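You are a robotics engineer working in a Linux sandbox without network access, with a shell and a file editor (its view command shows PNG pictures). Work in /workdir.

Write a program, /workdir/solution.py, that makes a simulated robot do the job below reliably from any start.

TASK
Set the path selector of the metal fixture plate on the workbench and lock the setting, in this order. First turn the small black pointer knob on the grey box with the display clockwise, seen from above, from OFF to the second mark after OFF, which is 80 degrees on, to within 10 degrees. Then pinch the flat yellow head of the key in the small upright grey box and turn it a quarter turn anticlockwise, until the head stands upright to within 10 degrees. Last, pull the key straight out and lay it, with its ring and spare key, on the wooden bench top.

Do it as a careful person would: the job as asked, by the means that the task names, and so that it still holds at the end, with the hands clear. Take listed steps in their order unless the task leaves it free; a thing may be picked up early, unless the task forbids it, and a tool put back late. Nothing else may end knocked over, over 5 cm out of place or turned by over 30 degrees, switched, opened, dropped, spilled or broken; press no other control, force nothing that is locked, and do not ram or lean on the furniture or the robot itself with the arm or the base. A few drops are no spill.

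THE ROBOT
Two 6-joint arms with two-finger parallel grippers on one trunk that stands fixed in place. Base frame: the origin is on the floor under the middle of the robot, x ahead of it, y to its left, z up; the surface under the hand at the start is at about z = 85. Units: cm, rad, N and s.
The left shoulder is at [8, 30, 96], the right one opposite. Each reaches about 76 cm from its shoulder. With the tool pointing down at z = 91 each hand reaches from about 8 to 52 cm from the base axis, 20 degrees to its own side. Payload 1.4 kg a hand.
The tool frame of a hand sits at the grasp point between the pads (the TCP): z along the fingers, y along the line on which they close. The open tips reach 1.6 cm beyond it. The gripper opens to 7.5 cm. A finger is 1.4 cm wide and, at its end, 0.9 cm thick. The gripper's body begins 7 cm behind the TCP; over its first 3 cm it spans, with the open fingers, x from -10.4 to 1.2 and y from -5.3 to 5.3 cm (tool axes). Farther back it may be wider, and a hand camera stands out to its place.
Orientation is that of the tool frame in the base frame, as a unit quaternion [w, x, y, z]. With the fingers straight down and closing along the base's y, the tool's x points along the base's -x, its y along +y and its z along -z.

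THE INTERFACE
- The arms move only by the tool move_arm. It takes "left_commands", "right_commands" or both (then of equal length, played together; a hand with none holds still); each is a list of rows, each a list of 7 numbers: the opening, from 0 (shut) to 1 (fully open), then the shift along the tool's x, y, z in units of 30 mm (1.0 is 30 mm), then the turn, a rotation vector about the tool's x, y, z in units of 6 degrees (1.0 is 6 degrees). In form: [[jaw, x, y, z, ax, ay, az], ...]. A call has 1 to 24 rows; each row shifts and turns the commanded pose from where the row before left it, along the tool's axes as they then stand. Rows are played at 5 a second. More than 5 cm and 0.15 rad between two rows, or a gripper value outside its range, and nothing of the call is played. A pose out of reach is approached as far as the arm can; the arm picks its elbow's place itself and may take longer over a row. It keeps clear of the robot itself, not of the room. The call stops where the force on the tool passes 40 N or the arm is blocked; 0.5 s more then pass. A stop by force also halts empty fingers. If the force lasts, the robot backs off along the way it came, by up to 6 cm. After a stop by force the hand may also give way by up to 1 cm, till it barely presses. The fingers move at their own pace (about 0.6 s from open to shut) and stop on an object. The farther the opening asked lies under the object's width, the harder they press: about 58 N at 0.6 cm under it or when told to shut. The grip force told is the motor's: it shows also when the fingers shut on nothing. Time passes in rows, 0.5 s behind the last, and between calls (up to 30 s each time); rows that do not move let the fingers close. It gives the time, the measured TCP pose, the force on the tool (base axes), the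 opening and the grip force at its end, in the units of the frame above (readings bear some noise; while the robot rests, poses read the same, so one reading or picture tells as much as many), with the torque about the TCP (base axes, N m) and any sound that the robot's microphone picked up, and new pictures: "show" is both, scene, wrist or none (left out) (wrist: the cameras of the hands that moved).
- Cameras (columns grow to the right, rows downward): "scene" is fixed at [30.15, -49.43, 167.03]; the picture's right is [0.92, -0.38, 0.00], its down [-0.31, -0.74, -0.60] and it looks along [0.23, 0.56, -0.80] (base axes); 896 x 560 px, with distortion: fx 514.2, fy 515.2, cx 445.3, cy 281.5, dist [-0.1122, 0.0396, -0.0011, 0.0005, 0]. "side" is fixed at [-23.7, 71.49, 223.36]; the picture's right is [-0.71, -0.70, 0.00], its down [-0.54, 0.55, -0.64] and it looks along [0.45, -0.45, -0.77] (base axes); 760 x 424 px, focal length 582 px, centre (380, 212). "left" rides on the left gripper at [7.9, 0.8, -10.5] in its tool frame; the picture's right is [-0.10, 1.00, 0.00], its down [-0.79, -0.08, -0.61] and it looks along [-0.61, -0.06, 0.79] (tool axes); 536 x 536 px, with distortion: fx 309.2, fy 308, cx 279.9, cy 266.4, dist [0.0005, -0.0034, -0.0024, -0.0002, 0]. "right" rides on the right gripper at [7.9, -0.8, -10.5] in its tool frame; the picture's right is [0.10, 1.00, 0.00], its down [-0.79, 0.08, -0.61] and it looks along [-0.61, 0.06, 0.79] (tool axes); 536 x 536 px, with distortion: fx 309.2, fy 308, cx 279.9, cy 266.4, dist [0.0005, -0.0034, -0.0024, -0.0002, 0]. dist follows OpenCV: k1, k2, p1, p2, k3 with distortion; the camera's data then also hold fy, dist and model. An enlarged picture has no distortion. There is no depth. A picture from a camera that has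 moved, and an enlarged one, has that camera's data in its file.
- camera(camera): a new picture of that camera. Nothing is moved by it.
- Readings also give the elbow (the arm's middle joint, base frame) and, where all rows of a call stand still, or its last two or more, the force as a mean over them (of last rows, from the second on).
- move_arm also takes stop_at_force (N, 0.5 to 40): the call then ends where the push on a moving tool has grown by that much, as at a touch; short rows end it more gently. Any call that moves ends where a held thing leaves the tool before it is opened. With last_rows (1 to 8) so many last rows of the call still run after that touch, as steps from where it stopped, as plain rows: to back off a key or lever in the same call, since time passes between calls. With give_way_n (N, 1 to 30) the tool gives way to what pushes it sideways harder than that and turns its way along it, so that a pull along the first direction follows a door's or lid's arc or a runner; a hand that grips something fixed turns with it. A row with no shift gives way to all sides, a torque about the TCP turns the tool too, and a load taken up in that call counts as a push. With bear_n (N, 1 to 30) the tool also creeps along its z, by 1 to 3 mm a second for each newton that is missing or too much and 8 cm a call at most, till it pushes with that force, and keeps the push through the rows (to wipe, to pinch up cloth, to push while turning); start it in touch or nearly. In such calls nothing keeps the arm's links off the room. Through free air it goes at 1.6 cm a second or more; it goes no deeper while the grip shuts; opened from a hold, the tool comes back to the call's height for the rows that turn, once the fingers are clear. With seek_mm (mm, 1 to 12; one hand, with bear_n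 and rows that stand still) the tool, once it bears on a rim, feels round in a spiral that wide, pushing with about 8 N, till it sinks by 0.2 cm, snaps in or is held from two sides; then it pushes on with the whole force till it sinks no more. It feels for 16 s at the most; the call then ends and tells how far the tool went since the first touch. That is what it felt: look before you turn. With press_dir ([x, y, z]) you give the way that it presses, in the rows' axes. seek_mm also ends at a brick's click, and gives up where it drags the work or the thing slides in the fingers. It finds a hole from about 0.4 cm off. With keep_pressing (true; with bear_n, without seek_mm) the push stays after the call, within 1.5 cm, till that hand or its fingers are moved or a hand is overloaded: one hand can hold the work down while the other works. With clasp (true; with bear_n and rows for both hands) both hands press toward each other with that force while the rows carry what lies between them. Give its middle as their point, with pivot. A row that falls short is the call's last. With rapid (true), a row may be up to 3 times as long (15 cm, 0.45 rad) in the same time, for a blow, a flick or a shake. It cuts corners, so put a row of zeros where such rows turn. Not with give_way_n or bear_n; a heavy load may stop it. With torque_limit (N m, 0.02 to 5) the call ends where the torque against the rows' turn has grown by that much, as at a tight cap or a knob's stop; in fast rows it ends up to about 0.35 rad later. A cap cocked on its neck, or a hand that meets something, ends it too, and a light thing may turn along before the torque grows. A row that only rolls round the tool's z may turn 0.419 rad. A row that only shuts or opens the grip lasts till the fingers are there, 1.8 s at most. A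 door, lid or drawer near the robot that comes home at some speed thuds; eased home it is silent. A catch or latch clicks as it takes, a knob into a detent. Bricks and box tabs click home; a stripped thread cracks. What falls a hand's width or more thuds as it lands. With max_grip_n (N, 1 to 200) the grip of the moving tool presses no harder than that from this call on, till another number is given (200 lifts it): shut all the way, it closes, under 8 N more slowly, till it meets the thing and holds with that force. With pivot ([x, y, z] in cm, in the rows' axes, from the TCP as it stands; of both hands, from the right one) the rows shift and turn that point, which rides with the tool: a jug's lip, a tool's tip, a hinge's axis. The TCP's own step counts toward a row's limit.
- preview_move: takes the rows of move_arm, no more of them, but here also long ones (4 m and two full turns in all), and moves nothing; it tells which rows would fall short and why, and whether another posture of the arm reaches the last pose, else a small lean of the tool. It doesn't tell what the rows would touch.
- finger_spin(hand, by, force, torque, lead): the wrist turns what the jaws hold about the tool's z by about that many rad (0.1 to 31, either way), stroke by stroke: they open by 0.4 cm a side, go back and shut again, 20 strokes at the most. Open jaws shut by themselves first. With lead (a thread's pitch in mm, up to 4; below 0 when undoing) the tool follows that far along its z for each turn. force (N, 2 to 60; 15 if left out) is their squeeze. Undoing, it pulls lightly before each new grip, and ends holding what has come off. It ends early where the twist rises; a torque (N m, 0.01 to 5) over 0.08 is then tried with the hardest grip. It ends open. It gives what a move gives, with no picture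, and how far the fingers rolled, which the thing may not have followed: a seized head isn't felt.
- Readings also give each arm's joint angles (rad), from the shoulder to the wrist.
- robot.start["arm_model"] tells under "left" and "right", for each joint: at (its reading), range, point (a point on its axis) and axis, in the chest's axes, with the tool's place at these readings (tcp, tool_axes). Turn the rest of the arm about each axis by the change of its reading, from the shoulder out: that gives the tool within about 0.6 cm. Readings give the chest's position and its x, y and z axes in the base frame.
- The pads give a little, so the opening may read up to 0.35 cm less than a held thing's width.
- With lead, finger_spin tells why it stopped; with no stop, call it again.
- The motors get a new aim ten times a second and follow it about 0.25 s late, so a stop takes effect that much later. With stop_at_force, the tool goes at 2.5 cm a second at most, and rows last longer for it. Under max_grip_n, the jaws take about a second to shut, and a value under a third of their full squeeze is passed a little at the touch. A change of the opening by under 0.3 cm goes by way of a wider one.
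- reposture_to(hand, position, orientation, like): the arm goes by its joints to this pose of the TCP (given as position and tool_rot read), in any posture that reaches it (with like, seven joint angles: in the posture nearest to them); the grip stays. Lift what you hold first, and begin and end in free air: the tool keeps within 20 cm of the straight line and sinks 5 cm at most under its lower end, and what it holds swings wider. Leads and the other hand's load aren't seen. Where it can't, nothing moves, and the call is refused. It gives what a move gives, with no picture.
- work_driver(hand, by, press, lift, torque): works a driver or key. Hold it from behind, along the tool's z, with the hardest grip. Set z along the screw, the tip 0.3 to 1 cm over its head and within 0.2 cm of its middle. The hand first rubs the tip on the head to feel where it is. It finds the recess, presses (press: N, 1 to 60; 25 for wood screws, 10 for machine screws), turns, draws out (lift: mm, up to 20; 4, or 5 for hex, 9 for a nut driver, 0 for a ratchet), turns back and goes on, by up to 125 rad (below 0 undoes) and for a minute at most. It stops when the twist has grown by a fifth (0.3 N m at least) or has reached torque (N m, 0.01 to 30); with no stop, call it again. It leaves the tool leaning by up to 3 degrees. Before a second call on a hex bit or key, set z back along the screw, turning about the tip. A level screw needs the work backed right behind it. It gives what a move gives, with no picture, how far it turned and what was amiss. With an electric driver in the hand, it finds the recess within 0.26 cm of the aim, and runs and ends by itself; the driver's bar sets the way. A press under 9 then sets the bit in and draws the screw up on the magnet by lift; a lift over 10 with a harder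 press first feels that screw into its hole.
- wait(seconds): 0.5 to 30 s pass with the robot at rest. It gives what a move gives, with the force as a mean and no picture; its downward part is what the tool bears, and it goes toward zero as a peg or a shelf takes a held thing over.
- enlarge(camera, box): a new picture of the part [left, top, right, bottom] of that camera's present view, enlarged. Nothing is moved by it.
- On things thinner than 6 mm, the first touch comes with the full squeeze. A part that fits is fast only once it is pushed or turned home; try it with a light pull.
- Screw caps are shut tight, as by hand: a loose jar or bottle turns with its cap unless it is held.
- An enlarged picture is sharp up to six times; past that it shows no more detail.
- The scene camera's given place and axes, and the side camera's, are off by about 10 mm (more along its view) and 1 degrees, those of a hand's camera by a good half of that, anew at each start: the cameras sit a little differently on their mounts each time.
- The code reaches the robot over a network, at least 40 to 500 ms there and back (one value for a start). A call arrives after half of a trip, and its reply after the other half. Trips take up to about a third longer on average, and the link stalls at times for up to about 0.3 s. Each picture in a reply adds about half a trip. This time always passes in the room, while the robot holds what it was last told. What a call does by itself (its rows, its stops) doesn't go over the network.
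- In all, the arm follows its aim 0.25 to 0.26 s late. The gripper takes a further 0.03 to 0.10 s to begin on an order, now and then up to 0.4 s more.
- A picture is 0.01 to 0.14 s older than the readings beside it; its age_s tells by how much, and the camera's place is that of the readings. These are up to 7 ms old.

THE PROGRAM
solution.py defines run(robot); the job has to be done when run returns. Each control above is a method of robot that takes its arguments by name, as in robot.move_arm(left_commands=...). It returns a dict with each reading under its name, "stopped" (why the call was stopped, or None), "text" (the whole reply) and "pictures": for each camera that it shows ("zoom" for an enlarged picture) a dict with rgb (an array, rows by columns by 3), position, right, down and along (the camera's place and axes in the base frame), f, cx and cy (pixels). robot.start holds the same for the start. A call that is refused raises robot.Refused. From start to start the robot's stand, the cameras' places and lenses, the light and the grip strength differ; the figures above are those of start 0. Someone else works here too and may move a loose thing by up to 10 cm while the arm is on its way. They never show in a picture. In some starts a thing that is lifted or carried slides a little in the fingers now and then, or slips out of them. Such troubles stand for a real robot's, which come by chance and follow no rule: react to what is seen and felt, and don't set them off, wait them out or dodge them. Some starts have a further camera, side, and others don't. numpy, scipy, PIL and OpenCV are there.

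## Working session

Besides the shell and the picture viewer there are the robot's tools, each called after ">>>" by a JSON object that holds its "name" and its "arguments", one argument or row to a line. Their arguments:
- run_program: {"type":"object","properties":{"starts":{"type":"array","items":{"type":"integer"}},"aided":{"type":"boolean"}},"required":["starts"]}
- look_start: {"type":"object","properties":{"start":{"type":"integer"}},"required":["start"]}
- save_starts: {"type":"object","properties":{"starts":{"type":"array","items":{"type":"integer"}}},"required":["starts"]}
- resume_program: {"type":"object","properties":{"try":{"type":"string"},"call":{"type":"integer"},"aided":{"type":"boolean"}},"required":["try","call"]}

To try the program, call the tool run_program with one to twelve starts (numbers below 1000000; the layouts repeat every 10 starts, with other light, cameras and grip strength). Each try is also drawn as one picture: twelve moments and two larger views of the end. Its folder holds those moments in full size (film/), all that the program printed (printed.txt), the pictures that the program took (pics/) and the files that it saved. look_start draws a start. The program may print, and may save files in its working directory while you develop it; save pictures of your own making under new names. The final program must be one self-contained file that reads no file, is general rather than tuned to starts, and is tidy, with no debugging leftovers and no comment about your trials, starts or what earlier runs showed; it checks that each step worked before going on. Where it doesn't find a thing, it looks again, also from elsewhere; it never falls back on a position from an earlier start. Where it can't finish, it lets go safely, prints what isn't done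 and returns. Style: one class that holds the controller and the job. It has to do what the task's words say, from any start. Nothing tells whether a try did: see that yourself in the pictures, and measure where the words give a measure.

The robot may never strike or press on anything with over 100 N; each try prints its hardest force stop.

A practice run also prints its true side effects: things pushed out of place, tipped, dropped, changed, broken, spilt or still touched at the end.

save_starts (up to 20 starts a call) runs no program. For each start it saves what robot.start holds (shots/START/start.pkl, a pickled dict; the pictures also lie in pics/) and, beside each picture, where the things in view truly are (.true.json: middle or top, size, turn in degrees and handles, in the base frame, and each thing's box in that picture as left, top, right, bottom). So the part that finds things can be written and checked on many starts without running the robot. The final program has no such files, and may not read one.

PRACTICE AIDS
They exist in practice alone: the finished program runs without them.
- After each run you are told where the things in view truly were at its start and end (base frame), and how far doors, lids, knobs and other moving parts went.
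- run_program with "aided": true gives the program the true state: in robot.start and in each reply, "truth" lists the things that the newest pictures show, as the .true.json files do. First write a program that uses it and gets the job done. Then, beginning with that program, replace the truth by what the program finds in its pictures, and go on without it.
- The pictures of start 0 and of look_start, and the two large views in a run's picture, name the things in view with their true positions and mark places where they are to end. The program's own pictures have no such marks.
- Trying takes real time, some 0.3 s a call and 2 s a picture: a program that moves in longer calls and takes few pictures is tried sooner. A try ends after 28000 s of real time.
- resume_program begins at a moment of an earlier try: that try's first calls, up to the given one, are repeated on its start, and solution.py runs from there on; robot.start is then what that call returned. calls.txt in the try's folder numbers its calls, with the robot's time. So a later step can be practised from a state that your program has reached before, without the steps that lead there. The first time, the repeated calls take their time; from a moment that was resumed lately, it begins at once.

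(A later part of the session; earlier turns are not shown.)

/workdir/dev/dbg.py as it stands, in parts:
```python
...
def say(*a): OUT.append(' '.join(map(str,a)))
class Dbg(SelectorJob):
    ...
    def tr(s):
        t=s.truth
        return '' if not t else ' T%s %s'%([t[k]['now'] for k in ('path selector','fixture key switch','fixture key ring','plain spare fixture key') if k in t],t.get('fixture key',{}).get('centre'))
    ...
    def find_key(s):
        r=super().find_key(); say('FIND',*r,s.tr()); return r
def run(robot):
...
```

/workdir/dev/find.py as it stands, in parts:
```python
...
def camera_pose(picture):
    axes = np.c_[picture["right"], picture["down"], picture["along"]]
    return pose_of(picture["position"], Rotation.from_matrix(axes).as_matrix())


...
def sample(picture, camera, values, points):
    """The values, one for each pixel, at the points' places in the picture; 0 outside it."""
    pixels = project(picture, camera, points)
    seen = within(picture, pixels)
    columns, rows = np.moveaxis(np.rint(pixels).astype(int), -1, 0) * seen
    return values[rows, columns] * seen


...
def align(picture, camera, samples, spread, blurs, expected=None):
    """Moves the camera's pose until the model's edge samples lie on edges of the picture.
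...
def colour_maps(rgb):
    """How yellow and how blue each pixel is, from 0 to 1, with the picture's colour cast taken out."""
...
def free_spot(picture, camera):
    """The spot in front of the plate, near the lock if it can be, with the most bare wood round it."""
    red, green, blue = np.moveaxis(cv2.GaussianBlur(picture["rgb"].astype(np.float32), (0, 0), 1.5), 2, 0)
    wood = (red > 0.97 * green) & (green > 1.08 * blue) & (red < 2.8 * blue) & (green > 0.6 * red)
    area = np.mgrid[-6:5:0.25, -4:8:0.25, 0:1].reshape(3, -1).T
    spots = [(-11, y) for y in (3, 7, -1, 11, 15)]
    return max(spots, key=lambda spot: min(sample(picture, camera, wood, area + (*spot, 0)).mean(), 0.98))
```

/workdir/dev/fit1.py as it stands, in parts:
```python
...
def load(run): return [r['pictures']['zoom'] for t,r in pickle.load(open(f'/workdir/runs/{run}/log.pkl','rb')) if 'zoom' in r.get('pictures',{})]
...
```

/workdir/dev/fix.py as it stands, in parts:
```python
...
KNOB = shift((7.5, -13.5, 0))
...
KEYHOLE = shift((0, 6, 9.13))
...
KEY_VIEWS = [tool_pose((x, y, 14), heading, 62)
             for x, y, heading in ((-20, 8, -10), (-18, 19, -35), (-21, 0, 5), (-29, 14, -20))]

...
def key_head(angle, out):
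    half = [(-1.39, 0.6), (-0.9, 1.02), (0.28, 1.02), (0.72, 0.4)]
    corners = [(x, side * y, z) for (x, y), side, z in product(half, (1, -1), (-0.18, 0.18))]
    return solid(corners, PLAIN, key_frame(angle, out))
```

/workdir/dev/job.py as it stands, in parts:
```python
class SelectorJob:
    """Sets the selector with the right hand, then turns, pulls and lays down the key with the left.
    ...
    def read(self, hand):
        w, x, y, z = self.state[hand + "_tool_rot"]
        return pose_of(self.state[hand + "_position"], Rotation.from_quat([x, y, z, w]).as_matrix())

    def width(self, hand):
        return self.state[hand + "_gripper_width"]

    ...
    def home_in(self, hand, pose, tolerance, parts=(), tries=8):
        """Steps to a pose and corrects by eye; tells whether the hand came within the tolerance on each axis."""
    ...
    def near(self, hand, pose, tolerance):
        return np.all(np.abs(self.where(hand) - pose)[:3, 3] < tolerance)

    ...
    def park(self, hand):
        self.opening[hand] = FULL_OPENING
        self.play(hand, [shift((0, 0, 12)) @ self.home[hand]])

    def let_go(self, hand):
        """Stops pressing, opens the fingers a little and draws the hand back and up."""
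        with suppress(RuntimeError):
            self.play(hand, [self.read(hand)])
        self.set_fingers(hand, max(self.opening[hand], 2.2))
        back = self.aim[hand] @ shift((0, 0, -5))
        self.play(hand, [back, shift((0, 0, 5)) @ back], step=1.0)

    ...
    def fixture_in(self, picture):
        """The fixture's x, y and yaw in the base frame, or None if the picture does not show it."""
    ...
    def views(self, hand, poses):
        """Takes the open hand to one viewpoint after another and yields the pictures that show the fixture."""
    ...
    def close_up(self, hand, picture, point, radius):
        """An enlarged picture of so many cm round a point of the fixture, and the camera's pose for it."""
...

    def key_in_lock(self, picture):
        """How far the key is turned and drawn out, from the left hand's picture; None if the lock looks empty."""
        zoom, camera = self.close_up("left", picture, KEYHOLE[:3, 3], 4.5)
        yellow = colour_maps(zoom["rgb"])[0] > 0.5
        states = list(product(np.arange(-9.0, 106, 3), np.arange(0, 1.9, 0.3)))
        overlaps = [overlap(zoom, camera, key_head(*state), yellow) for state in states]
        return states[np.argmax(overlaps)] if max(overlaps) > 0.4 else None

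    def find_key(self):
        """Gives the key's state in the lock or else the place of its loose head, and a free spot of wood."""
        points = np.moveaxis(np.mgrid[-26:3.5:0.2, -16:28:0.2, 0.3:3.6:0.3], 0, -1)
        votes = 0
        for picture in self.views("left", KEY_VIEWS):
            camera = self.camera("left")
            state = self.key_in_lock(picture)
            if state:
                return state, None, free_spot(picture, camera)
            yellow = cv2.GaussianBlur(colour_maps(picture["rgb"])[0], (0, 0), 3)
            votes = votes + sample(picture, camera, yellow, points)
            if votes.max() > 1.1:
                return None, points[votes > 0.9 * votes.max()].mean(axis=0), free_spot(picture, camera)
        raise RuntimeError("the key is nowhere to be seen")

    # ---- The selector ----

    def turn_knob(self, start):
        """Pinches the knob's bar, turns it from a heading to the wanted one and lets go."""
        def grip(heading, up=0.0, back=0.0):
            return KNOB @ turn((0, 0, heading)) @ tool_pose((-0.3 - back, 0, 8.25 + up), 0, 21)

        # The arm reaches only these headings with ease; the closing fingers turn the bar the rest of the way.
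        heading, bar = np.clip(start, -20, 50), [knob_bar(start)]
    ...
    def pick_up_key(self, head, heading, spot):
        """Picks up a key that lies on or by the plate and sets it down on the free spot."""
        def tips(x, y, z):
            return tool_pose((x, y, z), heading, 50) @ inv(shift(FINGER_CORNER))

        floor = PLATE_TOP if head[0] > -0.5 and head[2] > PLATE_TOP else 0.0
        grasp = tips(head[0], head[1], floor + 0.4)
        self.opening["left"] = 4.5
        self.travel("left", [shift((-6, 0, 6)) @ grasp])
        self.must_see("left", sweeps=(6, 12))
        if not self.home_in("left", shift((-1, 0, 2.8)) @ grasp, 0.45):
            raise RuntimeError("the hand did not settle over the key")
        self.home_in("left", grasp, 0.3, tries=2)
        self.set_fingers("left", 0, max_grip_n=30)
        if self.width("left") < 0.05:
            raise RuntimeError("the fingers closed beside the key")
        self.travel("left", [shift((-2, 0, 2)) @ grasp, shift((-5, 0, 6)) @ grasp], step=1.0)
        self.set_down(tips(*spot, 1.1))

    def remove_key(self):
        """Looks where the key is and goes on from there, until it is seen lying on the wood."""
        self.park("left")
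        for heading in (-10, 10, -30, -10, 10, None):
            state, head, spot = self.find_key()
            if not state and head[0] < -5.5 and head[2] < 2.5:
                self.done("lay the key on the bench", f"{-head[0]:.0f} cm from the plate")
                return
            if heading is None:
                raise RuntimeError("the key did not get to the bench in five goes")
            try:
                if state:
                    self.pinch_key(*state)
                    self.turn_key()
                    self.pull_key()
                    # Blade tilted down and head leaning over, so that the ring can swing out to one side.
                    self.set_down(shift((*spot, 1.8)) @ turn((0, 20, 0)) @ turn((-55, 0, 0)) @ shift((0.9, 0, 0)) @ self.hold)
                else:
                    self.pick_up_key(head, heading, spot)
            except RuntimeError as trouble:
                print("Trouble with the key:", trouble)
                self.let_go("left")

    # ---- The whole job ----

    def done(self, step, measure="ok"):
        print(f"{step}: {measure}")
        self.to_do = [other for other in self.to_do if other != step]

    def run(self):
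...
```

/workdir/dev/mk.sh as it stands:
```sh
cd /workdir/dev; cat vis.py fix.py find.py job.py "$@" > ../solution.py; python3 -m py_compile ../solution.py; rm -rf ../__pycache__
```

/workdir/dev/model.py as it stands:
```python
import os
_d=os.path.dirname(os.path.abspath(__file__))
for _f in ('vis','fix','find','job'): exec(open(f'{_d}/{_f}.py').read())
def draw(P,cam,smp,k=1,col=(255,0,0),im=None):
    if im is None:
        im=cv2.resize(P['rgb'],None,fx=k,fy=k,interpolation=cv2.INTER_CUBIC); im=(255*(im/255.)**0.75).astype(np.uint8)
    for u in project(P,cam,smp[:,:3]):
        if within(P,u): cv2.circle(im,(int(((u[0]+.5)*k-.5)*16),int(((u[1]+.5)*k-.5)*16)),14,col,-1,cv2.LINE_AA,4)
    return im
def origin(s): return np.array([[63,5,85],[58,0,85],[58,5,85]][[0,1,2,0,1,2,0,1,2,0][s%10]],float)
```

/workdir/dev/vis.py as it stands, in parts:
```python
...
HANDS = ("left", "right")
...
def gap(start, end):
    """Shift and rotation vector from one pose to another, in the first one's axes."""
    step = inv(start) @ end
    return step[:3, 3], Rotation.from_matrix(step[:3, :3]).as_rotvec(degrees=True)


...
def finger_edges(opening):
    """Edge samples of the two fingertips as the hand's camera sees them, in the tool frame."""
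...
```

```bash
cd /workdir/dev; python - <<'E'
import re
s=open('job.py').read()
a=s.index('    def key_in_lock'); b=s.index('    # ---- The selector')
s=s[:a]+'''    def find_key(self):
        """Looks from two sides or more. Gives how far the key is turned and drawn out if it is in the lock,
        else the place of its loose head; and a free spot of wood."""
        states = list(product(np.arange(-9.0, 106, 3), np.arange(0, 1.9, 0.2)))
        points = np.moveaxis(np.mgrid[-26:3.5:0.2, -16:28:0.2, 0.3:3.6:0.3], 0, -1)
        overlaps, votes = [], 0
        for picture in self.views("left", KEY_VIEWS):
            camera = self.camera("left")
            votes = votes + sample(picture, camera, cv2.GaussianBlur(colour_maps(picture["rgb"])[0], (0, 0), 3), points)
            zoom, zoom_camera = self.close_up("left", picture, KEYHOLE[:3, 3], 4.5)
            yellow = colour_maps(zoom["rgb"])[0] > 0.5
            overlaps.append([overlap(zoom, zoom_camera, key_head(*state), yellow) for state in states])
            fit = np.mean(overlaps, axis=0)
            if len(overlaps) > 1 and fit.max() > 0.35:
                return states[fit.argmax()], None, free_spot(picture, camera)
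            if votes.max() > 1.1:
                return None, points[votes > 0.9 * votes.max()].mean(axis=0), free_spot(picture, camera)
        raise RuntimeError("the key is nowhere to be seen")

'''+s[b:]
s=s.replace('''        self.opening["left"] = 4.5
''','''        self.opening["left"] = 5.5
''')
s=s.replace('''        self.home_in("left", grasp, 0.3, tries=2)
        self.set_fingers''','''        self.home_in("left", grasp, 0.3, tries=2)
        if not self.near("left", grasp, 0.8):
            raise RuntimeError("the fingers did not get down beside the key")
        self.set_fingers''')
s=s.replace('''            if not state and head[0] < -5.5 and head[2] < 2.5:
                self.done("lay the key on the bench", f"{-head[0]:.0f} cm from the plate")
                return
''','''            if not state:
                self.done("pull the key out")
                if head[0] < -7 and head[2] < 2.5:
                    self.done("lay the key on the bench", f"{-head[0]:.0f} cm from the plate")
                    break
''')
s=s.replace('''                print("Trouble with the key:", trouble)
                self.let_go("left")
''','''                print("Trouble with the key:", trouble)
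                self.let_go("left")
        self.park("left")
''')
s=s.replace('''        print(f"{step}: {measure}")
        self.to_do = [other for other in self.to_do if other != step]
''','''        if step in self.to_do:
            self.to_do.remove(step)
            print(f"{step}: {measure}")
''')
open('job.py','w').write(s)
s=open('fix.py').read()
s=s.replace("((-20, 8, -10), (-18, 19, -35), (-21, 0, 5), (-29, 14, -20))","((-18, 19, -35), (-20, 8, -10), (-21, 0, 5), (-29, 14, -20))")
open('fix.py','w').write(s)
s=open('dbg.py').read()
s=s.replace("r=super().find_key(); say('FIND',*r,s.tr()); return r","""global overlap
        o=overlap; V=[]
        def ov(*a): V.append(o(*a)); return V[-1]
        overlap=ov
        try: r=super().find_key()
        finally: overlap=o
        V=np.reshape(V,(-1,390)); say('FIND',np.array(r[0]),*r[1:],'IoU',V.max(1),'%.2f'%V.mean(0).max(),s.tr()); return r""")
open('dbg.py','w').write(s)
E
python -c "
import numpy as np; print(len(np.arange(-9.0,106,3))*len(np.arange(0,1.9,.2)))"
cat > tstart.py <<'E'
import sys,pickle,time
from model import *
from multiprocessing import Pool
def one(n):
    S=pickle.load(open(f'../shots/{n}/start.pkl','rb'))
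    R=type('R',(),{'start':S})(); J=SelectorJob(R); out=f'{n:3d} '
    for h in HANDS:
        P=S['pictures'][h]; told=inv(J.home[h])@camera_pose(P)
        m,q=align(P,told,finger_edges(J.width(h)),(0.5,0.35),(10,8,5,3,2,1,1)); out+=f'{h[0]} {q:.2f} {norm(gap(told,m)[0]):.1f} '
    for c in ('scene','side'):
        if c in S['pictures']:
            r=J.fixture_in(S['pictures'][c]); out+=f'{c} '+(str(np.round(np.array(r)-[*origin(n)[:2],0],1)) if r else 'NONE')+' '
    return out+' lum %d'%S['pictures']['left']['rgb'].mean()
print('\n'.join(Pool(4).map(one,range(int(sys.argv[1]),int(sys.argv[2])))))
E
nproc
```

```text
390
2
```

>>> {"name": "save_starts", "arguments": {
  "starts": [20,21,22,23,24,25,26,27,28,29,30,31,32,33,34,35,36,37,38,39]
}}

```text
shots/20: start.pkl, pics/000_scene.true.json, pics/000_right.true.json, pics/000_left.true.json, pics/000_side.true.json
shots/21: start.pkl, pics/000_scene.true.json, pics/000_right.true.json, pics/000_left.true.json, pics/000_side.true.json
shots/22: start.pkl, pics/000_scene.true.json, pics/000_right.true.json, pics/000_left.true.json, pics/000_side.true.json
shots/23: start.pkl, pics/000_scene.true.json, pics/000_right.true.json, pics/000_left.true.json, pics/000_side.true.json
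shots/24: start.pkl, pics/000_scene.true.json, pics/000_right.true.json, pics/000_left.true.json, pics/000_side.true.json
shots/25: start.pkl, pics/000_scene.true.json, pics/000_right.true.json, pics/000_left.true.json, pics/000_side.true.json
shots/26: start.pkl, pics/000_scene.true.json, pics/000_right.true.json, pics/000_left.true.json, pics/000_side.true.json
shots/27: start.pkl, pics/000_scene.true.json, pics/000_right.true.json, pics/000_left.true.json, pics/000_side.true.json
shots/28: start.pkl, pics/000_scene.true.json, pics/000_right.true.json, pics/000_left.true.json, pics/000_side.true.json
shots/29: start.pkl, pics/000_scene.true.json, pics/000_right.true.json, pics/000_left.true.json, pics/000_side.true.json
shots/30: start.pkl, pics/000_scene.true.json, pics/000_right.true.json, pics/000_left.true.json, pics/000_side.true.json
shots/31: start.pkl, pics/000_scene.true.json, pics/000_right.true.json, pics/000_left.true.json, pics/000_side.true.json
shots/32: start.pkl, pics/000_scene.true.json, pics/000_right.true.json, pics/000_left.true.json, pics/000_side.true.json
shots/33: start.pkl, pics/000_scene.true.json, pics/000_right.true.json, pics/000_left.true.json, pics/000_side.true.json
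shots/34: start.pkl, pics/000_scene.true.json, pics/000_right.true.json, pics/000_left.true.json, pics/000_side.true.json
shots/35: start.pkl, pics/000_scene.true.json, pics/000_right.true.json, pics/000_left.true.json, pics/000_side.true.json
shots/36: start.pkl, pics/000_scene.true.json, pics/000_right.true.json, pics/000_left.true.json, pics/000_side.true.json
shots/37: start.pkl, pics/000_scene.true.json, pics/000_right.true.json, pics/000_left.true.json, pics/000_side.true.json
shots/38: start.pkl, pics/000_scene.true.json, pics/000_right.true.json, pics/000_left.true.json, pics/000_side.true.json
shots/39: start.pkl, pics/000_scene.true.json, pics/000_right.true.json, pics/000_left.true.json, pics/000_side.true.json
```

>>> {"name": "save_starts", "arguments": {
  "starts": [40,41,42,43,44,45,46,47,48,49,50,51,52,53,54,55,56,57,58,59]
}}

```text
shots/40: start.pkl, pics/000_scene.true.json, pics/000_right.true.json, pics/000_left.true.json, pics/000_side.true.json
shots/41: start.pkl, pics/000_scene.true.json, pics/000_right.true.json, pics/000_left.true.json, pics/000_side.true.json
shots/42: start.pkl, pics/000_scene.true.json, pics/000_right.true.json, pics/000_left.true.json, pics/000_side.true.json
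shots/43: start.pkl, pics/000_scene.true.json, pics/000_right.true.json, pics/000_left.true.json, pics/000_side.true.json
shots/44: start.pkl, pics/000_scene.true.json, pics/000_right.true.json, pics/000_left.true.json, pics/000_side.true.json
shots/45: start.pkl, pics/000_scene.true.json, pics/000_right.true.json, pics/000_left.true.json, pics/000_side.true.json
shots/46: start.pkl, pics/000_scene.true.json, pics/000_right.true.json, pics/000_left.true.json, pics/000_side.true.json
shots/47: start.pkl, pics/000_scene.true.json, pics/000_right.true.json, pics/000_left.true.json, pics/000_side.true.json
shots/48: start.pkl, pics/000_scene.true.json, pics/000_right.true.json, pics/000_left.true.json, pics/000_side.true.json
shots/49: start.pkl, pics/000_scene.true.json, pics/000_right.true.json, pics/000_left.true.json, pics/000_side.true.json
shots/50: start.pkl, pics/000_scene.true.json, pics/000_right.true.json, pics/000_left.true.json, pics/000_side.true.json
shots/51: start.pkl, pics/000_scene.true.json, pics/000_right.true.json, pics/000_left.true.json, pics/000_side.true.json
shots/52: start.pkl, pics/000_scene.true.json, pics/000_right.true.json, pics/000_left.true.json, pics/000_side.true.json
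shots/53: start.pkl, pics/000_scene.true.json, pics/000_right.true.json, pics/000_left.true.json, pics/000_side.true.json
shots/54: start.pkl, pics/000_scene.true.json, pics/000_right.true.json, pics/000_left.true.json, pics/000_side.true.json
shots/55: start.pkl, pics/000_scene.true.json, pics/000_right.true.json, pics/000_left.true.json, pics/000_side.true.json
shots/56: start.pkl, pics/000_scene.true.json, pics/000_right.true.json, pics/000_left.true.json, pics/000_side.true.json
shots/57: start.pkl, pics/000_scene.true.json, pics/000_right.true.json, pics/000_left.true.json, pics/000_side.true.json
shots/58: start.pkl, pics/000_scene.true.json, pics/000_right.true.json, pics/000_left.true.json, pics/000_side.true.json
shots/59: start.pkl, pics/000_scene.true.json, pics/000_right.true.json, pics/000_left.true.json, pics/000_side.true.json
```

```bash
cd /workdir/dev; time OMP_NUM_THREADS=1 python tstart.py 0 60
```

```text
  0 l 1.00 0.6 r 1.00 0.4 scene [-2.6 -1.1 -0.1] side [ 0.  -0.   0.3]  lum 78
  1 l 0.99 0.8 r 1.00 0.6 scene [0.4 1.  0.6] side [-0.9 -1.9  0. ]  lum 86
  2 l 1.00 1.0 r 1.00 0.7 scene [ 0.1 -1.2 -0.1] side [ 0.8 -0.9  0.5]  lum 74
  3 l 1.00 0.6 r 1.00 0.5 scene [-1.3  0.5 -0.1] side [-0.2  0.7  0.1]  lum 83
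  4 l 0.99 0.3 r 1.00 0.7 scene [-0.2 -1.5  0.7] side [-1.2 -0.5  0.2]  lum 116
  5 l 1.00 1.0 r 1.00 0.7 scene [ 0.5  0.5 -0.1] side [-0.1 -0.8 -0.5]  lum 73
  6 l 1.00 1.0 r 0.98 1.3 scene [-3.6  1.1 -1. ] side [-0.4  0.3 -0. ]  lum 98
  7 l 1.00 0.4 r 1.00 0.3 scene [ 0.4 -5.   0.3] side [-0.4  0.1  0.1]  lum 80
  8 l 1.00 0.5 r 1.00 1.0 scene [-2.2  1.5  0.9] side [-0.5 -0.8 -0.1]  lum 78
  9 l 0.98 1.3 r 1.00 0.6 scene [-0.9 -0.9  0.4] side [ 0.6 -1.3  0.1]  lum 83
 10 l 0.99 1.1 r 1.00 0.6 scene [-0.1 -0.1  0. ] side [0.2 0.3 0.4]  lum 85
 11 l 1.00 0.5 r 1.00 0.7 scene [-0.5  0.5  1. ] side [-0.1  0.1 -0. ]  lum 82
 12 l 1.00 1.3 r 1.00 0.4 scene [0.1 0.2 0.2] side [-2.6 -0.4 -0.3]  lum 96
 13 l 0.98 0.2 r 1.00 1.2 scene [0.2 2.7 1.4] side [-1.2  1.4  0.1]  lum 76
 14 l 1.00 0.7 r 1.00 1.0 scene [-0.6  0.   0.3] side [-0.   1.2  0.1]  lum 96
 15 l 1.00 0.9 r 1.00 1.5 scene [ 0.9  0.2 -0.1] side [0.3 0.6 0.5]  lum 113
 16 l 0.99 0.8 r 1.00 1.4 scene [ 0.6 -1.6 -0.5] side [-0.2  0.   0.1]  lum 76
 17 l 1.00 0.3 r 0.98 1.0 scene [ 1.3 -0.7 -0.3] side [ 0.4 -0.3 -0.4]  lum 90
 18 l 1.00 0.4 r 1.00 0.6 scene [0.9 0.1 0.2] side [ 0.5 -0.2  0.1]  lum 92
 19 l 1.00 0.3 r 1.00 0.6 scene [ 1.  -0.7 -0.2] side [ 0.2 -0.   0.2]  lum 93
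 20 l 0.99 0.2 r 1.00 0.6 scene [0.8 0.6 0.2] side [-0.3  1.8  0.2]  lum 87
 21 l 0.99 0.5 r 1.00 1.0 scene [ 0.3  0.6 -0.1] side [ 0.7  0.1 -0.2]  lum 84
 22 l 1.00 0.6 r 0.98 1.0 scene [-3.2 -1.5 -0.4] side [-0.5 -0.5 -0.3]  lum 89
 23 l 1.00 0.5 r 0.96 1.2 scene [-0.9  3.3  1. ] side [-0.5 -0.4 -0.4]  lum 87
 24 l 1.00 1.4 r 1.00 0.2 scene [ 0.  -0.7 -0.6] side [0.6 1.9 0.8]  lum 94
 25 l 1.00 0.7 r 1.00 0.7 scene [ 0.  -2.7  0.1] side [-0.7 -0.8 -0.1]  lum 96
 26 l 1.00 1.2 r 1.00 1.0 scene [ 1.8 -1.6 -0.9] side [-0.2 -0.4 -0.1]  lum 102
 27 l 1.00 1.2 r 1.00 1.0 scene [-0.5 -1.1 -0.4] side [-1.5  1.4  0.4]  lum 86
 28 l 1.00 0.4 r 1.00 0.3 scene [1.4 0.3 0.3] side [-1.  -0.5  0.3]  lum 90
 29 l 1.00 0.8 r 1.00 1.0 scene [ 0.1 -0.5  0.3] side [ 0.7 -1.  -0.4]  lum 94
 30 l 0.97 0.4 r 1.00 0.2 scene [-0.1 -1.1  0.1] side [ 0.4  0.9 -0.3]  lum 83
 31 l 1.00 0.5 r 1.00 0.6 scene [ 1.4 -0.4 -1. ] side [-0.8  0.2  0.1]  lum 92
 32 l 1.00 0.6 r 1.00 1.0 scene [-3.1  1.2 -0.4] side [ 0.5 -0.1 -0.9]  lum 120
 33 l 1.00 0.4 r 1.00 0.8 scene [-1.2  0.3  0.2] side [-0.7 -1.2 -0.5]  lum 86
 34 l 1.00 0.6 r 1.00 0.6 scene [0.  2.2 0.2] side [0.  0.3 0.2]  lum 84
 35 l 1.00 1.4 r 1.00 0.6 scene [ 0.8 -0.9  0.7] side [0.2 0.8 0.6]  lum 80
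 36 l 0.98 0.8 r 1.00 0.9 scene [-0.1  1.5  0.3] side [ 0.3 -0.5 -0.4]  lum 85
 37 l 1.00 0.8 r 1.00 0.4 scene [-0.5 -0.7  1. ] side [1.5 1.3 0.7]  lum 101
 38 l 1.00 0.5 r 1.00 0.9 scene [-1.2 -1.4  0.3] side [-0.1  1.9 -0. ]  lum 84
 39 l 1.00 0.6 r 1.00 1.4 scene [ 1.3 -2.2  0. ] side [-0.5 -0.2 -0.6]  lum 76
 40 l 1.00 0.7 r 1.00 0.8 scene [ 0.7  0.5 -0.8] side [-0.9  1.2 -0.1]  lum 104
 41 l 0.98 1.8 r 1.00 0.6 scene [-0.5 -0.9 -0.6] side [-0.3  0.5  0.4]  lum 100
 42 l 0.95 1.9 r 0.99 0.5 scene [-1.9 -0.2  1. ] side [-0.9  0.7  0.6]  lum 83
 43 l 1.00 0.9 r 1.00 0.4 scene [-0.3 -2.6 -0.7] side [-1.3 -1.2 -0.1]  lum 88
 44 l 1.00 0.9 r 1.00 0.6 scene [-1.9 -1.5 -0.6] side [-1.   0.5 -0.2]  lum 96
 45 l 1.00 0.6 r 0.99 0.6 scene [ 0.2  0.1 -0.2] side [ 1.   0.3 -0.4]  lum 76
 46 l 1.00 0.6 r 1.00 1.0 scene [ 0.   0.7 -0.2] side [ 0.3 -0.6 -0.5]  lum 85
 47 l 1.00 0.8 r 0.98 1.2 scene [ 0.4 -0.7  0.5] side [-0.5 -0.   0.1]  lum 83
 48 l 1.00 0.6 r 1.00 0.4 scene [ 0.2 -0.4 -0.4] side [1.  1.  0.6]  lum 84
 49 l 1.00 1.1 r 1.00 1.5 scene [ 1.7  0.3 -0.3] side [ 0.4 -0.1 -0.4]  lum 91
 50 l 1.00 0.9 r 1.00 1.4 scene [ 1.6 -0.7 -0.9] side [-0.3  0.1 -0.2]  lum 93
 51 l 0.98 1.6 r 0.99 0.6 scene [ 1.9  0.5 -1.1] side [ 0.9 -0.8  0.1]  lum 97
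 52 l 1.00 1.2 r 1.00 0.7 scene [-1.  -0.1  0. ] side [0.5 1.  0.4]  lum 103
 53 l 0.99 1.4 r 1.00 1.1 scene [-2.2 -0.4 -0.4] side [ 0.7  0.1 -0.7]  lum 108
 54 l 1.00 1.2 r 1.00 0.4 scene [-0.2 -0.8  0.1] side [0.1 1.9 0.4]  lum 98
 55 l 1.00 1.2 r 1.00 0.6 scene [-0.1  0.5 -0. ] side [ 1.6  0.2 -0.2]  lum 88
 56 l 1.00 0.5 r 0.99 1.3 scene [0.1 1.1 0.1] side [0.7 0.9 0.2]  lum 81
 57 l 1.00 0.3 r 1.00 0.4 scene [-0.7  0.2 -0.6] side [0.3 0.9 0.4]  lum 83
 58 l 1.00 0.3 r 1.00 0.6 scene [1.  1.1 0.5] side [-0.8  0.1 -0. ]  lum 107
 59 l 1.00 0.3 r 1.00 0.6 scene [ 1.6 -0.3  0.2] side [ 0.2 -1.  -0.4]  lum 74
real	1m2.968s
user	1m56.331s
sys	0m2.870s
```

```bash
cd /workdir; sh dev/mk.sh dbg.py; cat > dev/sum.sh <<'E'
# sum.sh RUNPREFIX : short summary of traces
for d in /workdir/runs/$1*; do echo "== $(basename $d) minq $(grep -o ' q0\.[0-9]*' $d/trace.txt | sort | head -3 | tr -d '\n') maxF $(grep -o 'F \[[^]]*\]' $d/trace.txt | tr -d 'F[]' | awk '{m=sqrt($1*$1+$2*$2+$3*$3); if(m>M)M=m} END{printf "%d",M}')"; grep -E "FAULT|KNOB|KEY 9|FIND|fingers.* 0.0 ->|>>.*(stop|short|thud)" $d/trace.txt | sed 's/ T\[.*//' | cut -c1-110 | tr '\n' '|'; echo; done
E
```

```text
(no output)
```

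>>> {"name": "run_program", "arguments": {
  "starts": [41,42,51,49,32,59]
}}

```text
start 41: the program ran to its end; ended at 196 s after 102 calls; force stops 0; side effects: none; picture: runs/015_start41/film.png
truly, at the start (base frame, cm): path selector middle [65.5, -13.5, 91.9], turned to 0.0 degrees (shut 0.0, open 120.0); fixture key switch middle [60.1, 6.0, 94.1], turned to 90.0 degrees (shut 0.0, open 90.0); pointer stand middle [65.0, 30.0, 88.0], turned -90.0 degrees; teach pointer middle [65.0, 29.7, 92.6], turned -90.0 degrees; path clear button middle [64.0, -18.8, 91.6], slid to -0.0 (shut 0.0, open 0.4); touch pad one middle [64.5, 16.0, 92.1], slid to -0.0 (shut 0.0, open 0.5); plain spare fixture key middle [57.1, 6.1, 90.9], turned to 0.0 degrees (shut 0.0, open 80.0); parts pallet middle [67.5, -40.0, 86.5], turned -90.0 degrees; fixture key middle [58.7, 6.0, 94.1], turned -3.0 degrees; left bench drawer middle [51.3, 6.7, 70.3], slid to 0.0 (shut 0.0, open 40.0); touch pad five middle [63.5, -4.0, 91.1], slid to -0.0 (shut 0.0, open 0.5); touch pad three middle [68.5, 6.0, 96.1], slid to -0.0 (shut 0.0, open 0.5); right bench drawer middle [51.3, -62.8, 70.3], slid to 0.0 (shut 0.0, open 40.0); sponge middle [79.0, 40.0, 86.6]; dull sleeve middle [83.0, -32.0, 88.1], turned -90.0 degrees; touch pad two middle [78.5, 15.0, 102.1], slid to -0.0 (shut 0.0, open 0.5)
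truly, at the end (base frame, cm): path selector middle [65.5, -13.5, 91.9], turned to 79.5 degrees (shut 0.0, open 120.0); fixture key switch middle [60.1, 6.0, 94.1], turned to 0.9 degrees (shut 0.0, open 90.0); teach pointer middle [65.0, 29.7, 92.6], turned -90.0 degrees; path clear button middle [64.0, -18.8, 91.6], slid to -0.0 (shut 0.0, open 0.4); plain spare fixture key middle [46.1, 6.0, 86.0], turned to -29.2 degrees (shut 0.0, open 80.0); pointer stand middle [65.0, 30.0, 88.0], turned -90.0 degrees; touch pad one middle [64.5, 16.0, 92.1], slid to -0.0 (shut 0.0, open 0.5); fixture key ring middle [46.9, 4.1, 86.1], turned to -43.3 degrees (shut 0.0, open 360.0); fixture key middle [48.6, 3.1, 85.8], turned -97.0 degrees; parts pallet middle [67.5, -40.0, 86.5], turned -90.0 degrees; touch pad five middle [63.5, -4.0, 91.1], slid to -0.0 (shut 0.0, open 0.5); touch pad three middle [68.5, 6.0, 96.1], slid to -0.0 (shut 0.0, open 0.5); left bench drawer middle [51.3, 6.7, 70.3], slid to 0.0 (shut 0.0, open 40.0); touch pad two middle [78.5, 15.0, 102.1], slid to -0.0 (shut 0.0, open 0.5); touch pad six middle [75.5, -6.0, 99.1], slid to -0.0 (shut 0.0, open 0.5); sponge middle [79.0, 40.0, 86.6]
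truly, parts that move: path selector turns from 0 (shut) to 120 (open) degrees: 0 at the start, 0 to 79.6 on the way, 79.5 at the end; fixture key switch turns from 0 (shut) to 90 (open) degrees: 90 at the start, 0.9 to 90 on the way, 0.9 at the end; path clear button slides from 0 (shut) to 4 (open) mm: -0 at the start, -0 to -0 on the way, -0 at the end; touch pad one slides from 0 (shut) to 5 (open) mm: -0 at the start, -0 to -0 on the way, -0 at the end; plain spare fixture key turns from 0 (shut) to 80 (open) degrees: 0 at the start, -74.2 to 15.5 on the way, -29.2 at the end; left bench drawer slides from 0 (shut) to 400 (open) mm: 0 at the start, 0 to 0 on the way, 0 at the end; touch pad five slides from 0 (shut) to 5 (open) mm: -0 at the start, -0 to -0 on the way, -0 at the end; touch pad three slides from 0 (shut) to 5 (open) mm: -0 at the start, -0 to -0 on the way, -0 at the end
Trouble at the knob: stopped in row 1 (right hand): the held thing left the tool; the commanded pose is now the measured one
set the selector: 80 degrees from OFF
turn the key: 92 degrees
pull the key out: ok
lay the key on the bench: 11 cm from the plate

start 42: the program ran to its end; ended at 138 s after 85 calls; force stops 0; side effects: none; picture: runs/015_start42/film.png
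truly, at the start (base frame, cm): path selector middle [65.5, -8.5, 91.9], turned to 0.0 degrees (shut 0.0, open 120.0); fixture key switch middle [60.1, 11.0, 94.1], turned to 90.0 degrees (shut 0.0, open 90.0); plain spare fixture key middle [57.1, 11.1, 90.9], turned to 0.0 degrees (shut 0.0, open 80.0); pointer stand middle [65.0, 35.0, 88.0], turned -90.0 degrees; fixture key ring middle [57.1, 11.0, 93.0], turned to 88.7 degrees (shut 0.0, open 360.0); teach pointer middle [65.0, 34.7, 92.6], turned -90.0 degrees; touch pad one middle [64.5, 21.0, 92.1], slid to -0.0 (shut 0.0, open 0.5); fixture key middle [58.7, 11.0, 94.1], turned -3.0 degrees; parts pallet middle [67.5, -35.0, 86.5], turned -90.0 degrees; left bench drawer middle [51.3, 11.7, 70.3], slid to 0.0 (shut 0.0, open 40.0); path clear button middle [64.0, -13.8, 91.6], slid to -0.0 (shut 0.0, open 0.4); right bench drawer middle [51.3, -57.8, 70.3], slid to 0.0 (shut 0.0, open 40.0); touch pad three middle [68.5, 11.0, 96.1], slid to -0.0 (shut 0.0, open 0.5); touch pad five middle [63.5, 1.0, 91.1], slid to -0.0 (shut 0.0, open 0.5); sponge middle [79.0, 45.0, 86.6]; granite surface plate middle [68.5, -61.0, 87.0], turned -90.0 degrees
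truly, at the end (base frame, cm): path selector middle [65.5, -8.5, 91.9], turned to 79.2 degrees (shut 0.0, open 120.0); fixture key switch middle [60.1, 11.0, 94.1], turned to 0.8 degrees (shut 0.0, open 90.0); plain spare fixture key middle [46.1, 10.9, 86.0], turned to -34.8 degrees (shut 0.0, open 80.0); fixture key ring middle [47.0, 9.1, 86.1], turned to -41.5 degrees (shut 0.0, open 360.0); teach pointer middle [65.0, 34.7, 92.6], turned -90.0 degrees; fixture key middle [48.7, 8.2, 85.8], turned -97.0 degrees; touch pad one middle [64.5, 21.0, 92.1], slid to -0.0 (shut 0.0, open 0.5); pointer stand middle [65.0, 35.0, 88.0], turned -90.0 degrees; path clear button middle [64.0, -13.8, 91.6], slid to -0.0 (shut 0.0, open 0.4); parts pallet middle [67.5, -35.0, 86.5], turned -90.0 degrees; touch pad three middle [68.5, 11.0, 96.1], slid to -0.0 (shut 0.0, open 0.5); left bench drawer middle [51.3, 11.7, 70.3], slid to 0.0 (shut 0.0, open 40.0); touch pad five middle [63.5, 1.0, 91.1], slid to -0.0 (shut 0.0, open 0.5); touch pad two middle [78.5, 20.0, 102.1], slid to -0.0 (shut 0.0, open 0.5); right bench drawer middle [51.3, -57.8, 70.3], slid to 0.0 (shut 0.0, open 40.0); sponge middle [79.0, 45.0, 86.6]
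truly, parts that move: path selector turns from 0 (shut) to 120 (open) degrees: 0 at the start, 0 to 79.2 on the way, 79.2 at the end; fixture key switch turns from 0 (shut) to 90 (open) degrees: 90 at the start, 0.8 to 90 on the way, 0.8 at the end; plain spare fixture key turns from 0 (shut) to 80 (open) degrees: 0 at the start, -64 to 16 on the way, -34.8 at the end; fixture key ring turns from 0 (shut) to 360 (open) degrees: 88.7 at the start, -41.5 to 88.7 on the way, -41.5 at the end; touch pad one slides from 0 (shut) to 5 (open) mm: -0 at the start, -0 to -0 on the way, -0 at the end; left bench drawer slides from 0 (shut) to 400 (open) mm: 0 at the start, 0 to 0 on the way, 0 at the end; path clear button slides from 0 (shut) to 4 (open) mm: -0 at the start, -0 to -0 on the way, -0 at the end; right bench drawer slides from 0 (shut) to 400 (open) mm: 0 at the start, 0 to 0 on the way, 0 at the end
set the selector: 80 degrees from OFF
turn the key: 92 degrees
pull the key out: ok
lay the key on the bench: 11 cm from the plate

start 51: the program ran to its end; ended at 141 s after 87 calls; force stops 0; side effects: none; picture: runs/015_start51/film.png
truly, at the start (base frame, cm): path selector middle [65.5, -13.5, 91.9], turned to 0.0 degrees (shut 0.0, open 120.0); fixture key switch middle [60.1, 6.0, 94.1], turned to 90.0 degrees (shut 0.0, open 90.0); pointer stand middle [65.0, 30.0, 88.0], turned -90.0 degrees; teach pointer middle [65.0, 29.7, 92.6], turned -90.0 degrees; path clear button middle [64.0, -18.8, 91.6], slid to -0.0 (shut 0.0, open 0.4); touch pad one middle [64.5, 16.0, 92.1], slid to -0.0 (shut 0.0, open 0.5); parts pallet middle [67.5, -40.0, 86.5], turned -90.0 degrees; plain spare fixture key middle [57.1, 6.1, 90.9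], turned to 0.0 degrees (shut 0.0, open 80.0); fixture key middle [58.7, 6.0, 94.1], turned -3.0 degrees; left bench drawer middle [51.3, 6.7, 70.3], slid to 0.0 (shut 0.0, open 40.0); touch pad five middle [63.5, -4.0, 91.1], slid to -0.0 (shut 0.0, open 0.5); touch pad three middle [68.5, 6.0, 96.1], slid to -0.0 (shut 0.0, open 0.5); right bench drawer middle [51.3, -62.8, 70.3], slid to 0.0 (shut 0.0, open 40.0); sponge middle [79.0, 40.0, 86.6]; dull sleeve middle [83.0, -32.0, 88.1], turned -90.0 degrees; touch pad two middle [78.5, 15.0, 102.1], slid to -0.0 (shut 0.0, open 0.5)
truly, at the end (base frame, cm): path selector middle [65.5, -13.5, 91.9], turned to 79.4 degrees (shut 0.0, open 120.0); fixture key switch middle [60.1, 6.0, 94.1], turned to 0.7 degrees (shut 0.0, open 90.0); teach pointer middle [65.0, 29.7, 92.6], turned -90.0 degrees; path clear button middle [64.0, -18.8, 91.6], slid to -0.0 (shut 0.0, open 0.4); pointer stand middle [65.0, 30.0, 88.0], turned -90.0 degrees; plain spare fixture key middle [45.8, 5.4, 86.0], turned to -30.6 degrees (shut 0.0, open 80.0); touch pad one middle [64.5, 16.0, 92.1], slid to -0.0 (shut 0.0, open 0.5); fixture key ring middle [46.9, 3.6, 86.1], turned to -41.6 degrees (shut 0.0, open 360.0); fixture key middle [48.8, 3.0, 85.8], turned -88.0 degrees; parts pallet middle [67.5, -40.0, 86.5], turned -90.0 degrees; touch pad five middle [63.5, -4.0, 91.1], slid to -0.0 (shut 0.0, open 0.5); touch pad three middle [68.5, 6.0, 96.1], slid to -0.0 (shut 0.0, open 0.5); left bench drawer middle [51.3, 6.7, 70.3], slid to 0.0 (shut 0.0, open 40.0); touch pad two middle [78.5, 15.0, 102.1], slid to -0.0 (shut 0.0, open 0.5); touch pad six middle [75.5, -6.0, 99.1], slid to -0.0 (shut 0.0, open 0.5); sponge middle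 [79.0, 40.0, 86.6]
truly, parts that move: path selector turns from 0 (shut) to 120 (open) degrees: 0 at the start, 0 to 79.4 on the way, 79.4 at the end; fixture key switch turns from 0 (shut) to 90 (open) degrees: 90 at the start, 0.7 to 90 on the way, 0.7 at the end; path clear button slides from 0 (shut) to 4 (open) mm: -0 at the start, -0 to -0 on the way, -0 at the end; touch pad one slides from 0 (shut) to 5 (open) mm: -0 at the start, -0 to -0 on the way, -0 at the end; plain spare fixture key turns from 0 (shut) to 80 (open) degrees: 0 at the start, -67.7 to 14.6 on the way, -30.6 at the end; left bench drawer slides from 0 (shut) to 400 (open) mm: 0 at the start, 0 to 0 on the way, 0 at the end; touch pad five slides from 0 (shut) to 5 (open) mm: -0 at the start, -0 to -0 on the way, -0 at the end; touch pad three slides from 0 (shut) to 5 (open) mm: -0 at the start, -0 to -0 on the way, -0 at the end
set the selector: 80 degrees from OFF
turn the key: 93 degrees
pull the key out: ok
lay the key on the bench: 11 cm from the plate

start 49: the program ran to its end; ended at 148 s after 85 calls; force stops 0; side effects: none; picture: runs/015_start49/film.png
truly, at the start (base frame, cm): path selector middle [70.5, -8.5, 91.9], turned to 0.0 degrees (shut 0.0, open 120.0); fixture key switch middle [65.1, 11.0, 94.1], turned to 90.0 degrees (shut 0.0, open 90.0); plain spare fixture key middle [62.1, 11.1, 90.9], turned to 0.0 degrees (shut 0.0, open 80.0); fixture key ring middle [62.1, 11.0, 93.0], turned to 88.7 degrees (shut 0.0, open 360.0); fixture key middle [63.7, 11.0, 94.1], turned -3.0 degrees; left bench drawer middle [56.3, 11.7, 70.3], slid to 0.0 (shut 0.0, open 40.0); pointer stand middle [70.0, 35.0, 88.0], turned -90.0 degrees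; teach pointer middle [70.0, 34.7, 92.6], turned -90.0 degrees; touch pad one middle [69.5, 21.0, 92.1], slid to -0.0 (shut 0.0, open 0.5); parts pallet middle [72.5, -35.0, 86.5], turned -90.0 degrees; path clear button middle [69.0, -13.8, 91.6], slid to -0.0 (shut 0.0, open 0.4); right bench drawer middle [56.3, -57.8, 70.3], slid to 0.0 (shut 0.0, open 40.0); touch pad three middle [73.5, 11.0, 96.1], slid to -0.0 (shut 0.0, open 0.5); touch pad five middle [68.5, 1.0, 91.1], slid to -0.0 (shut 0.0, open 0.5)
truly, at the end (base frame, cm): path selector middle [70.5, -8.5, 91.9], turned to 78.2 degrees (shut 0.0, open 120.0); fixture key switch middle [65.1, 11.0, 94.1], turned to 0.9 degrees (shut 0.0, open 90.0); plain spare fixture key middle [50.9, 10.9, 86.0], turned to -40.2 degrees (shut 0.0, open 80.0); fixture key ring middle [51.8, 9.1, 86.1], turned to -42.8 degrees (shut 0.0, open 360.0); fixture key middle [53.5, 8.2, 85.8], turned -98.0 degrees; teach pointer middle [70.0, 34.7, 92.6], turned -90.0 degrees; touch pad one middle [69.5, 21.0, 92.1], slid to -0.0 (shut 0.0, open 0.5); pointer stand middle [70.0, 35.0, 88.0], turned -90.0 degrees; path clear button middle [69.0, -13.8, 91.6], slid to -0.0 (shut 0.0, open 0.4); parts pallet middle [72.5, -35.0, 86.5], turned -90.0 degrees; touch pad three middle [73.5, 11.0, 96.1], slid to -0.0 (shut 0.0, open 0.5); left bench drawer middle [56.3, 11.7, 70.3], slid to 0.0 (shut 0.0, open 40.0); touch pad five middle [68.5, 1.0, 91.1], slid to -0.0 (shut 0.0, open 0.5); right bench drawer middle [56.3, -57.8, 70.3], slid to 0.0 (shut 0.0, open 40.0); touch pad two middle [83.5, 20.0, 102.1], slid to -0.0 (shut 0.0, open 0.5)
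truly, parts that move: path selector turns from 0 (shut) to 120 (open) degrees: 0 at the start, 0 to 78.4 on the way, 78.2 at the end; fixture key switch turns from 0 (shut) to 90 (open) degrees: 90 at the start, 0.9 to 90 on the way, 0.9 at the end; plain spare fixture key turns from 0 (shut) to 80 (open) degrees: 0 at the start, -80 to 15.4 on the way, -40.2 at the end; fixture key ring turns from 0 (shut) to 360 (open) degrees: 88.7 at the start, -42.8 to 88.7 on the way, -42.8 at the end; left bench drawer slides from 0 (shut) to 400 (open) mm: 0 at the start, 0 to 0 on the way, 0 at the end; touch pad one slides from 0 (shut) to 5 (open) mm: -0 at the start, -0 to -0 on the way, -0 at the end; path clear button slides from 0 (shut) to 4 (open) mm: -0 at the start, -0 to -0 on the way, -0 at the end; right bench drawer slides from 0 (shut) to 400 (open) mm: 0 at the start, 0 to 0 on the way, 0 at the end
set the selector: 78 degrees from OFF
turn the key: 92 degrees
pull the key out: ok
lay the key on the bench: 11 cm from the plate

start 32: the program ran to its end; ended at 134 s after 85 calls; force stops 0; side effects: none; picture: runs/015_start32/film.png
truly, at the start (base frame, cm): path selector middle [65.5, -8.5, 91.9], turned to 0.0 degrees (shut 0.0, open 120.0); fixture key switch middle [60.1, 11.0, 94.1], turned to 90.0 degrees (shut 0.0, open 90.0); plain spare fixture key middle [57.1, 11.1, 90.9], turned to 0.0 degrees (shut 0.0, open 80.0); pointer stand middle [65.0, 35.0, 88.0], turned -90.0 degrees; fixture key ring middle [57.1, 11.0, 93.0], turned to 88.7 degrees (shut 0.0, open 360.0); teach pointer middle [65.0, 34.7, 92.6], turned -90.0 degrees; touch pad one middle [64.5, 21.0, 92.1], slid to -0.0 (shut 0.0, open 0.5); fixture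 key middle [58.7, 11.0, 94.1], turned -3.0 degrees; left bench drawer middle [51.3, 11.7, 70.3], slid to 0.0 (shut 0.0, open 40.0); parts pallet middle [67.5, -35.0, 86.5], turned -90.0 degrees; path clear button middle [64.0, -13.8, 91.6], slid to -0.0 (shut 0.0, open 0.4); touch pad three middle [68.5, 11.0, 96.1], slid to -0.0 (shut 0.0, open 0.5); right bench drawer middle [51.3, -57.8, 70.3], slid to 0.0 (shut 0.0, open 40.0); touch pad five middle [63.5, 1.0, 91.1], slid to -0.0 (shut 0.0, open 0.5); sponge middle [79.0, 45.0, 86.6]; touch pad two middle [78.5, 20.0, 102.1], slid to -0.0 (shut 0.0, open 0.5)
truly, at the end (base frame, cm): path selector middle [65.5, -8.5, 91.9], turned to 79.0 degrees (shut 0.0, open 120.0); fixture key switch middle [60.1, 11.0, 94.1], turned to 1.0 degrees (shut 0.0, open 90.0); plain spare fixture key middle [46.1, 10.7, 86.0], turned to -29.7 degrees (shut 0.0, open 80.0); fixture key ring middle [46.9, 8.8, 86.1], turned to -41.5 degrees (shut 0.0, open 360.0); teach pointer middle [65.0, 34.7, 92.6], turned -90.0 degrees; fixture key middle [48.7, 8.0, 85.8], turned -96.0 degrees; touch pad one middle [64.5, 21.0, 92.1], slid to -0.0 (shut 0.0, open 0.5); pointer stand middle [65.0, 35.0, 88.0], turned -90.0 degrees; path clear button middle [64.0, -13.8, 91.6], slid to -0.0 (shut 0.0, open 0.4); parts pallet middle [67.5, -35.0, 86.5], turned -90.0 degrees; touch pad three middle [68.5, 11.0, 96.1], slid to -0.0 (shut 0.0, open 0.5); left bench drawer middle [51.3, 11.7, 70.3], slid to 0.0 (shut 0.0, open 40.0); touch pad five middle [63.5, 1.0, 91.1], slid to -0.0 (shut 0.0, open 0.5); touch pad two middle [78.5, 20.0, 102.1], slid to -0.0 (shut 0.0, open 0.5); right bench drawer middle [51.3, -57.8, 70.3], slid to 0.0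 (shut 0.0, open 40.0); sponge middle [79.0, 45.0, 86.6]
truly, parts that move: path selector turns from 0 (shut) to 120 (open) degrees: 0 at the start, 0 to 79 on the way, 79 at the end; fixture key switch turns from 0 (shut) to 90 (open) degrees: 90 at the start, 1 to 90 on the way, 1 at the end; plain spare fixture key turns from 0 (shut) to 80 (open) degrees: 0 at the start, -60.9 to 14.3 on the way, -29.7 at the end; fixture key ring turns from 0 (shut) to 360 (open) degrees: 88.7 at the start, -41.5 to 88.7 on the way, -41.5 at the end; touch pad one slides from 0 (shut) to 5 (open) mm: -0 at the start, -0 to -0 on the way, -0 at the end; left bench drawer slides from 0 (shut) to 400 (open) mm: 0 at the start, 0 to 0 on the way, 0 at the end; path clear button slides from 0 (shut) to 4 (open) mm: -0 at the start, -0 to -0 on the way, -0 at the end; touch pad three slides from 0 (shut) to 5 (open) mm: -0 at the start, -0 to -0 on the way, -0 at the end
set the selector: 80 degrees from OFF
turn the key: 92 degrees
pull the key out: ok
lay the key on the bench: 11 cm from the plate

start 59: the program ran to its end; ended at 166 s after 89 calls; force stops 0; side effects: none; picture: runs/015_start59/film.png
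truly, at the start (base frame, cm): path selector middle [70.5, -8.5, 91.9], turned to 0.0 degrees (shut 0.0, open 120.0); fixture key switch middle [65.1, 11.0, 94.1], turned to 90.0 degrees (shut 0.0, open 90.0); plain spare fixture key middle [62.1, 11.1, 90.9], turned to 0.0 degrees (shut 0.0, open 80.0); fixture key ring middle [62.1, 11.0, 93.0], turned to 88.7 degrees (shut 0.0, open 360.0); fixture key middle [63.7, 11.0, 94.1], turned -3.0 degrees; left bench drawer middle [56.3, 11.7, 70.3], slid to 0.0 (shut 0.0, open 40.0); pointer stand middle [70.0, 35.0, 88.0], turned -90.0 degrees; teach pointer middle [70.0, 34.7, 92.6], turned -90.0 degrees; touch pad one middle [69.5, 21.0, 92.1], slid to -0.0 (shut 0.0, open 0.5); parts pallet middle [72.5, -35.0, 86.5], turned -90.0 degrees; path clear button middle [69.0, -13.8, 91.6], slid to -0.0 (shut 0.0, open 0.4); right bench drawer middle [56.3, -57.8, 70.3], slid to 0.0 (shut 0.0, open 40.0); touch pad three middle [73.5, 11.0, 96.1], slid to -0.0 (shut 0.0, open 0.5); touch pad five middle [68.5, 1.0, 91.1], slid to -0.0 (shut 0.0, open 0.5)
truly, at the end (base frame, cm): path selector middle [70.5, -8.5, 91.9], turned to 78.4 degrees (shut 0.0, open 120.0); fixture key switch middle [65.1, 11.0, 94.1], turned to 0.5 degrees (shut 0.0, open 90.0); plain spare fixture key middle [51.0, 10.8, 86.0], turned to -31.1 degrees (shut 0.0, open 80.0); fixture key ring middle [51.8, 8.9, 86.1], turned to -44.0 degrees (shut 0.0, open 360.0); fixture key middle [53.5, 7.9, 85.8], turned -97.0 degrees; teach pointer middle [70.0, 34.7, 92.6], turned -90.0 degrees; touch pad one middle [69.5, 21.0, 92.1], slid to -0.0 (shut 0.0, open 0.5); pointer stand middle [70.0, 35.0, 88.0], turned -90.0 degrees; path clear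 button middle [69.0, -13.8, 91.6], slid to -0.0 (shut 0.0, open 0.4); parts pallet middle [72.5, -35.0, 86.5], turned -90.0 degrees; left bench drawer middle [56.3, 11.7, 70.3], slid to 0.0 (shut 0.0, open 40.0); touch pad three middle [73.5, 11.0, 96.1], slid to -0.0 (shut 0.0, open 0.5); touch pad five middle [68.5, 1.0, 91.1], slid to -0.0 (shut 0.0, open 0.5); right bench drawer middle [56.3, -57.8, 70.3], slid to 0.0 (shut 0.0, open 40.0)
truly, parts that move: path selector turns from 0 (shut) to 120 (open) degrees: 0 at the start, 0 to 78.7 on the way, 78.4 at the end; fixture key switch turns from 0 (shut) to 90 (open) degrees: 90 at the start, 0.5 to 90 on the way, 0.5 at the end; plain spare fixture key turns from 0 (shut) to 80 (open) degrees: 0 at the start, -74.8 to 14.7 on the way, -31.1 at the end; fixture key ring turns from 0 (shut) to 360 (open) degrees: 88.7 at the start, -44 to 88.7 on the way, -44 at the end; left bench drawer slides from 0 (shut) to 400 (open) mm: 0 at the start, 0 to 0 on the way, 0 at the end; touch pad one slides from 0 (shut) to 5 (open) mm: -0 at the start, -0 to -0 on the way, -0 at the end; path clear button slides from 0 (shut) to 4 (open) mm: -0 at the start, -0 to -0 on the way, -0 at the end; right bench drawer slides from 0 (shut) to 400 (open) mm: 0 at the start, 0 to 0 on the way, 0 at the end
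set the selector: 80 degrees from OFF
turn the key: 92 degrees
pull the key out: ok
lay the key on the bench: 11 cm from the plate
```

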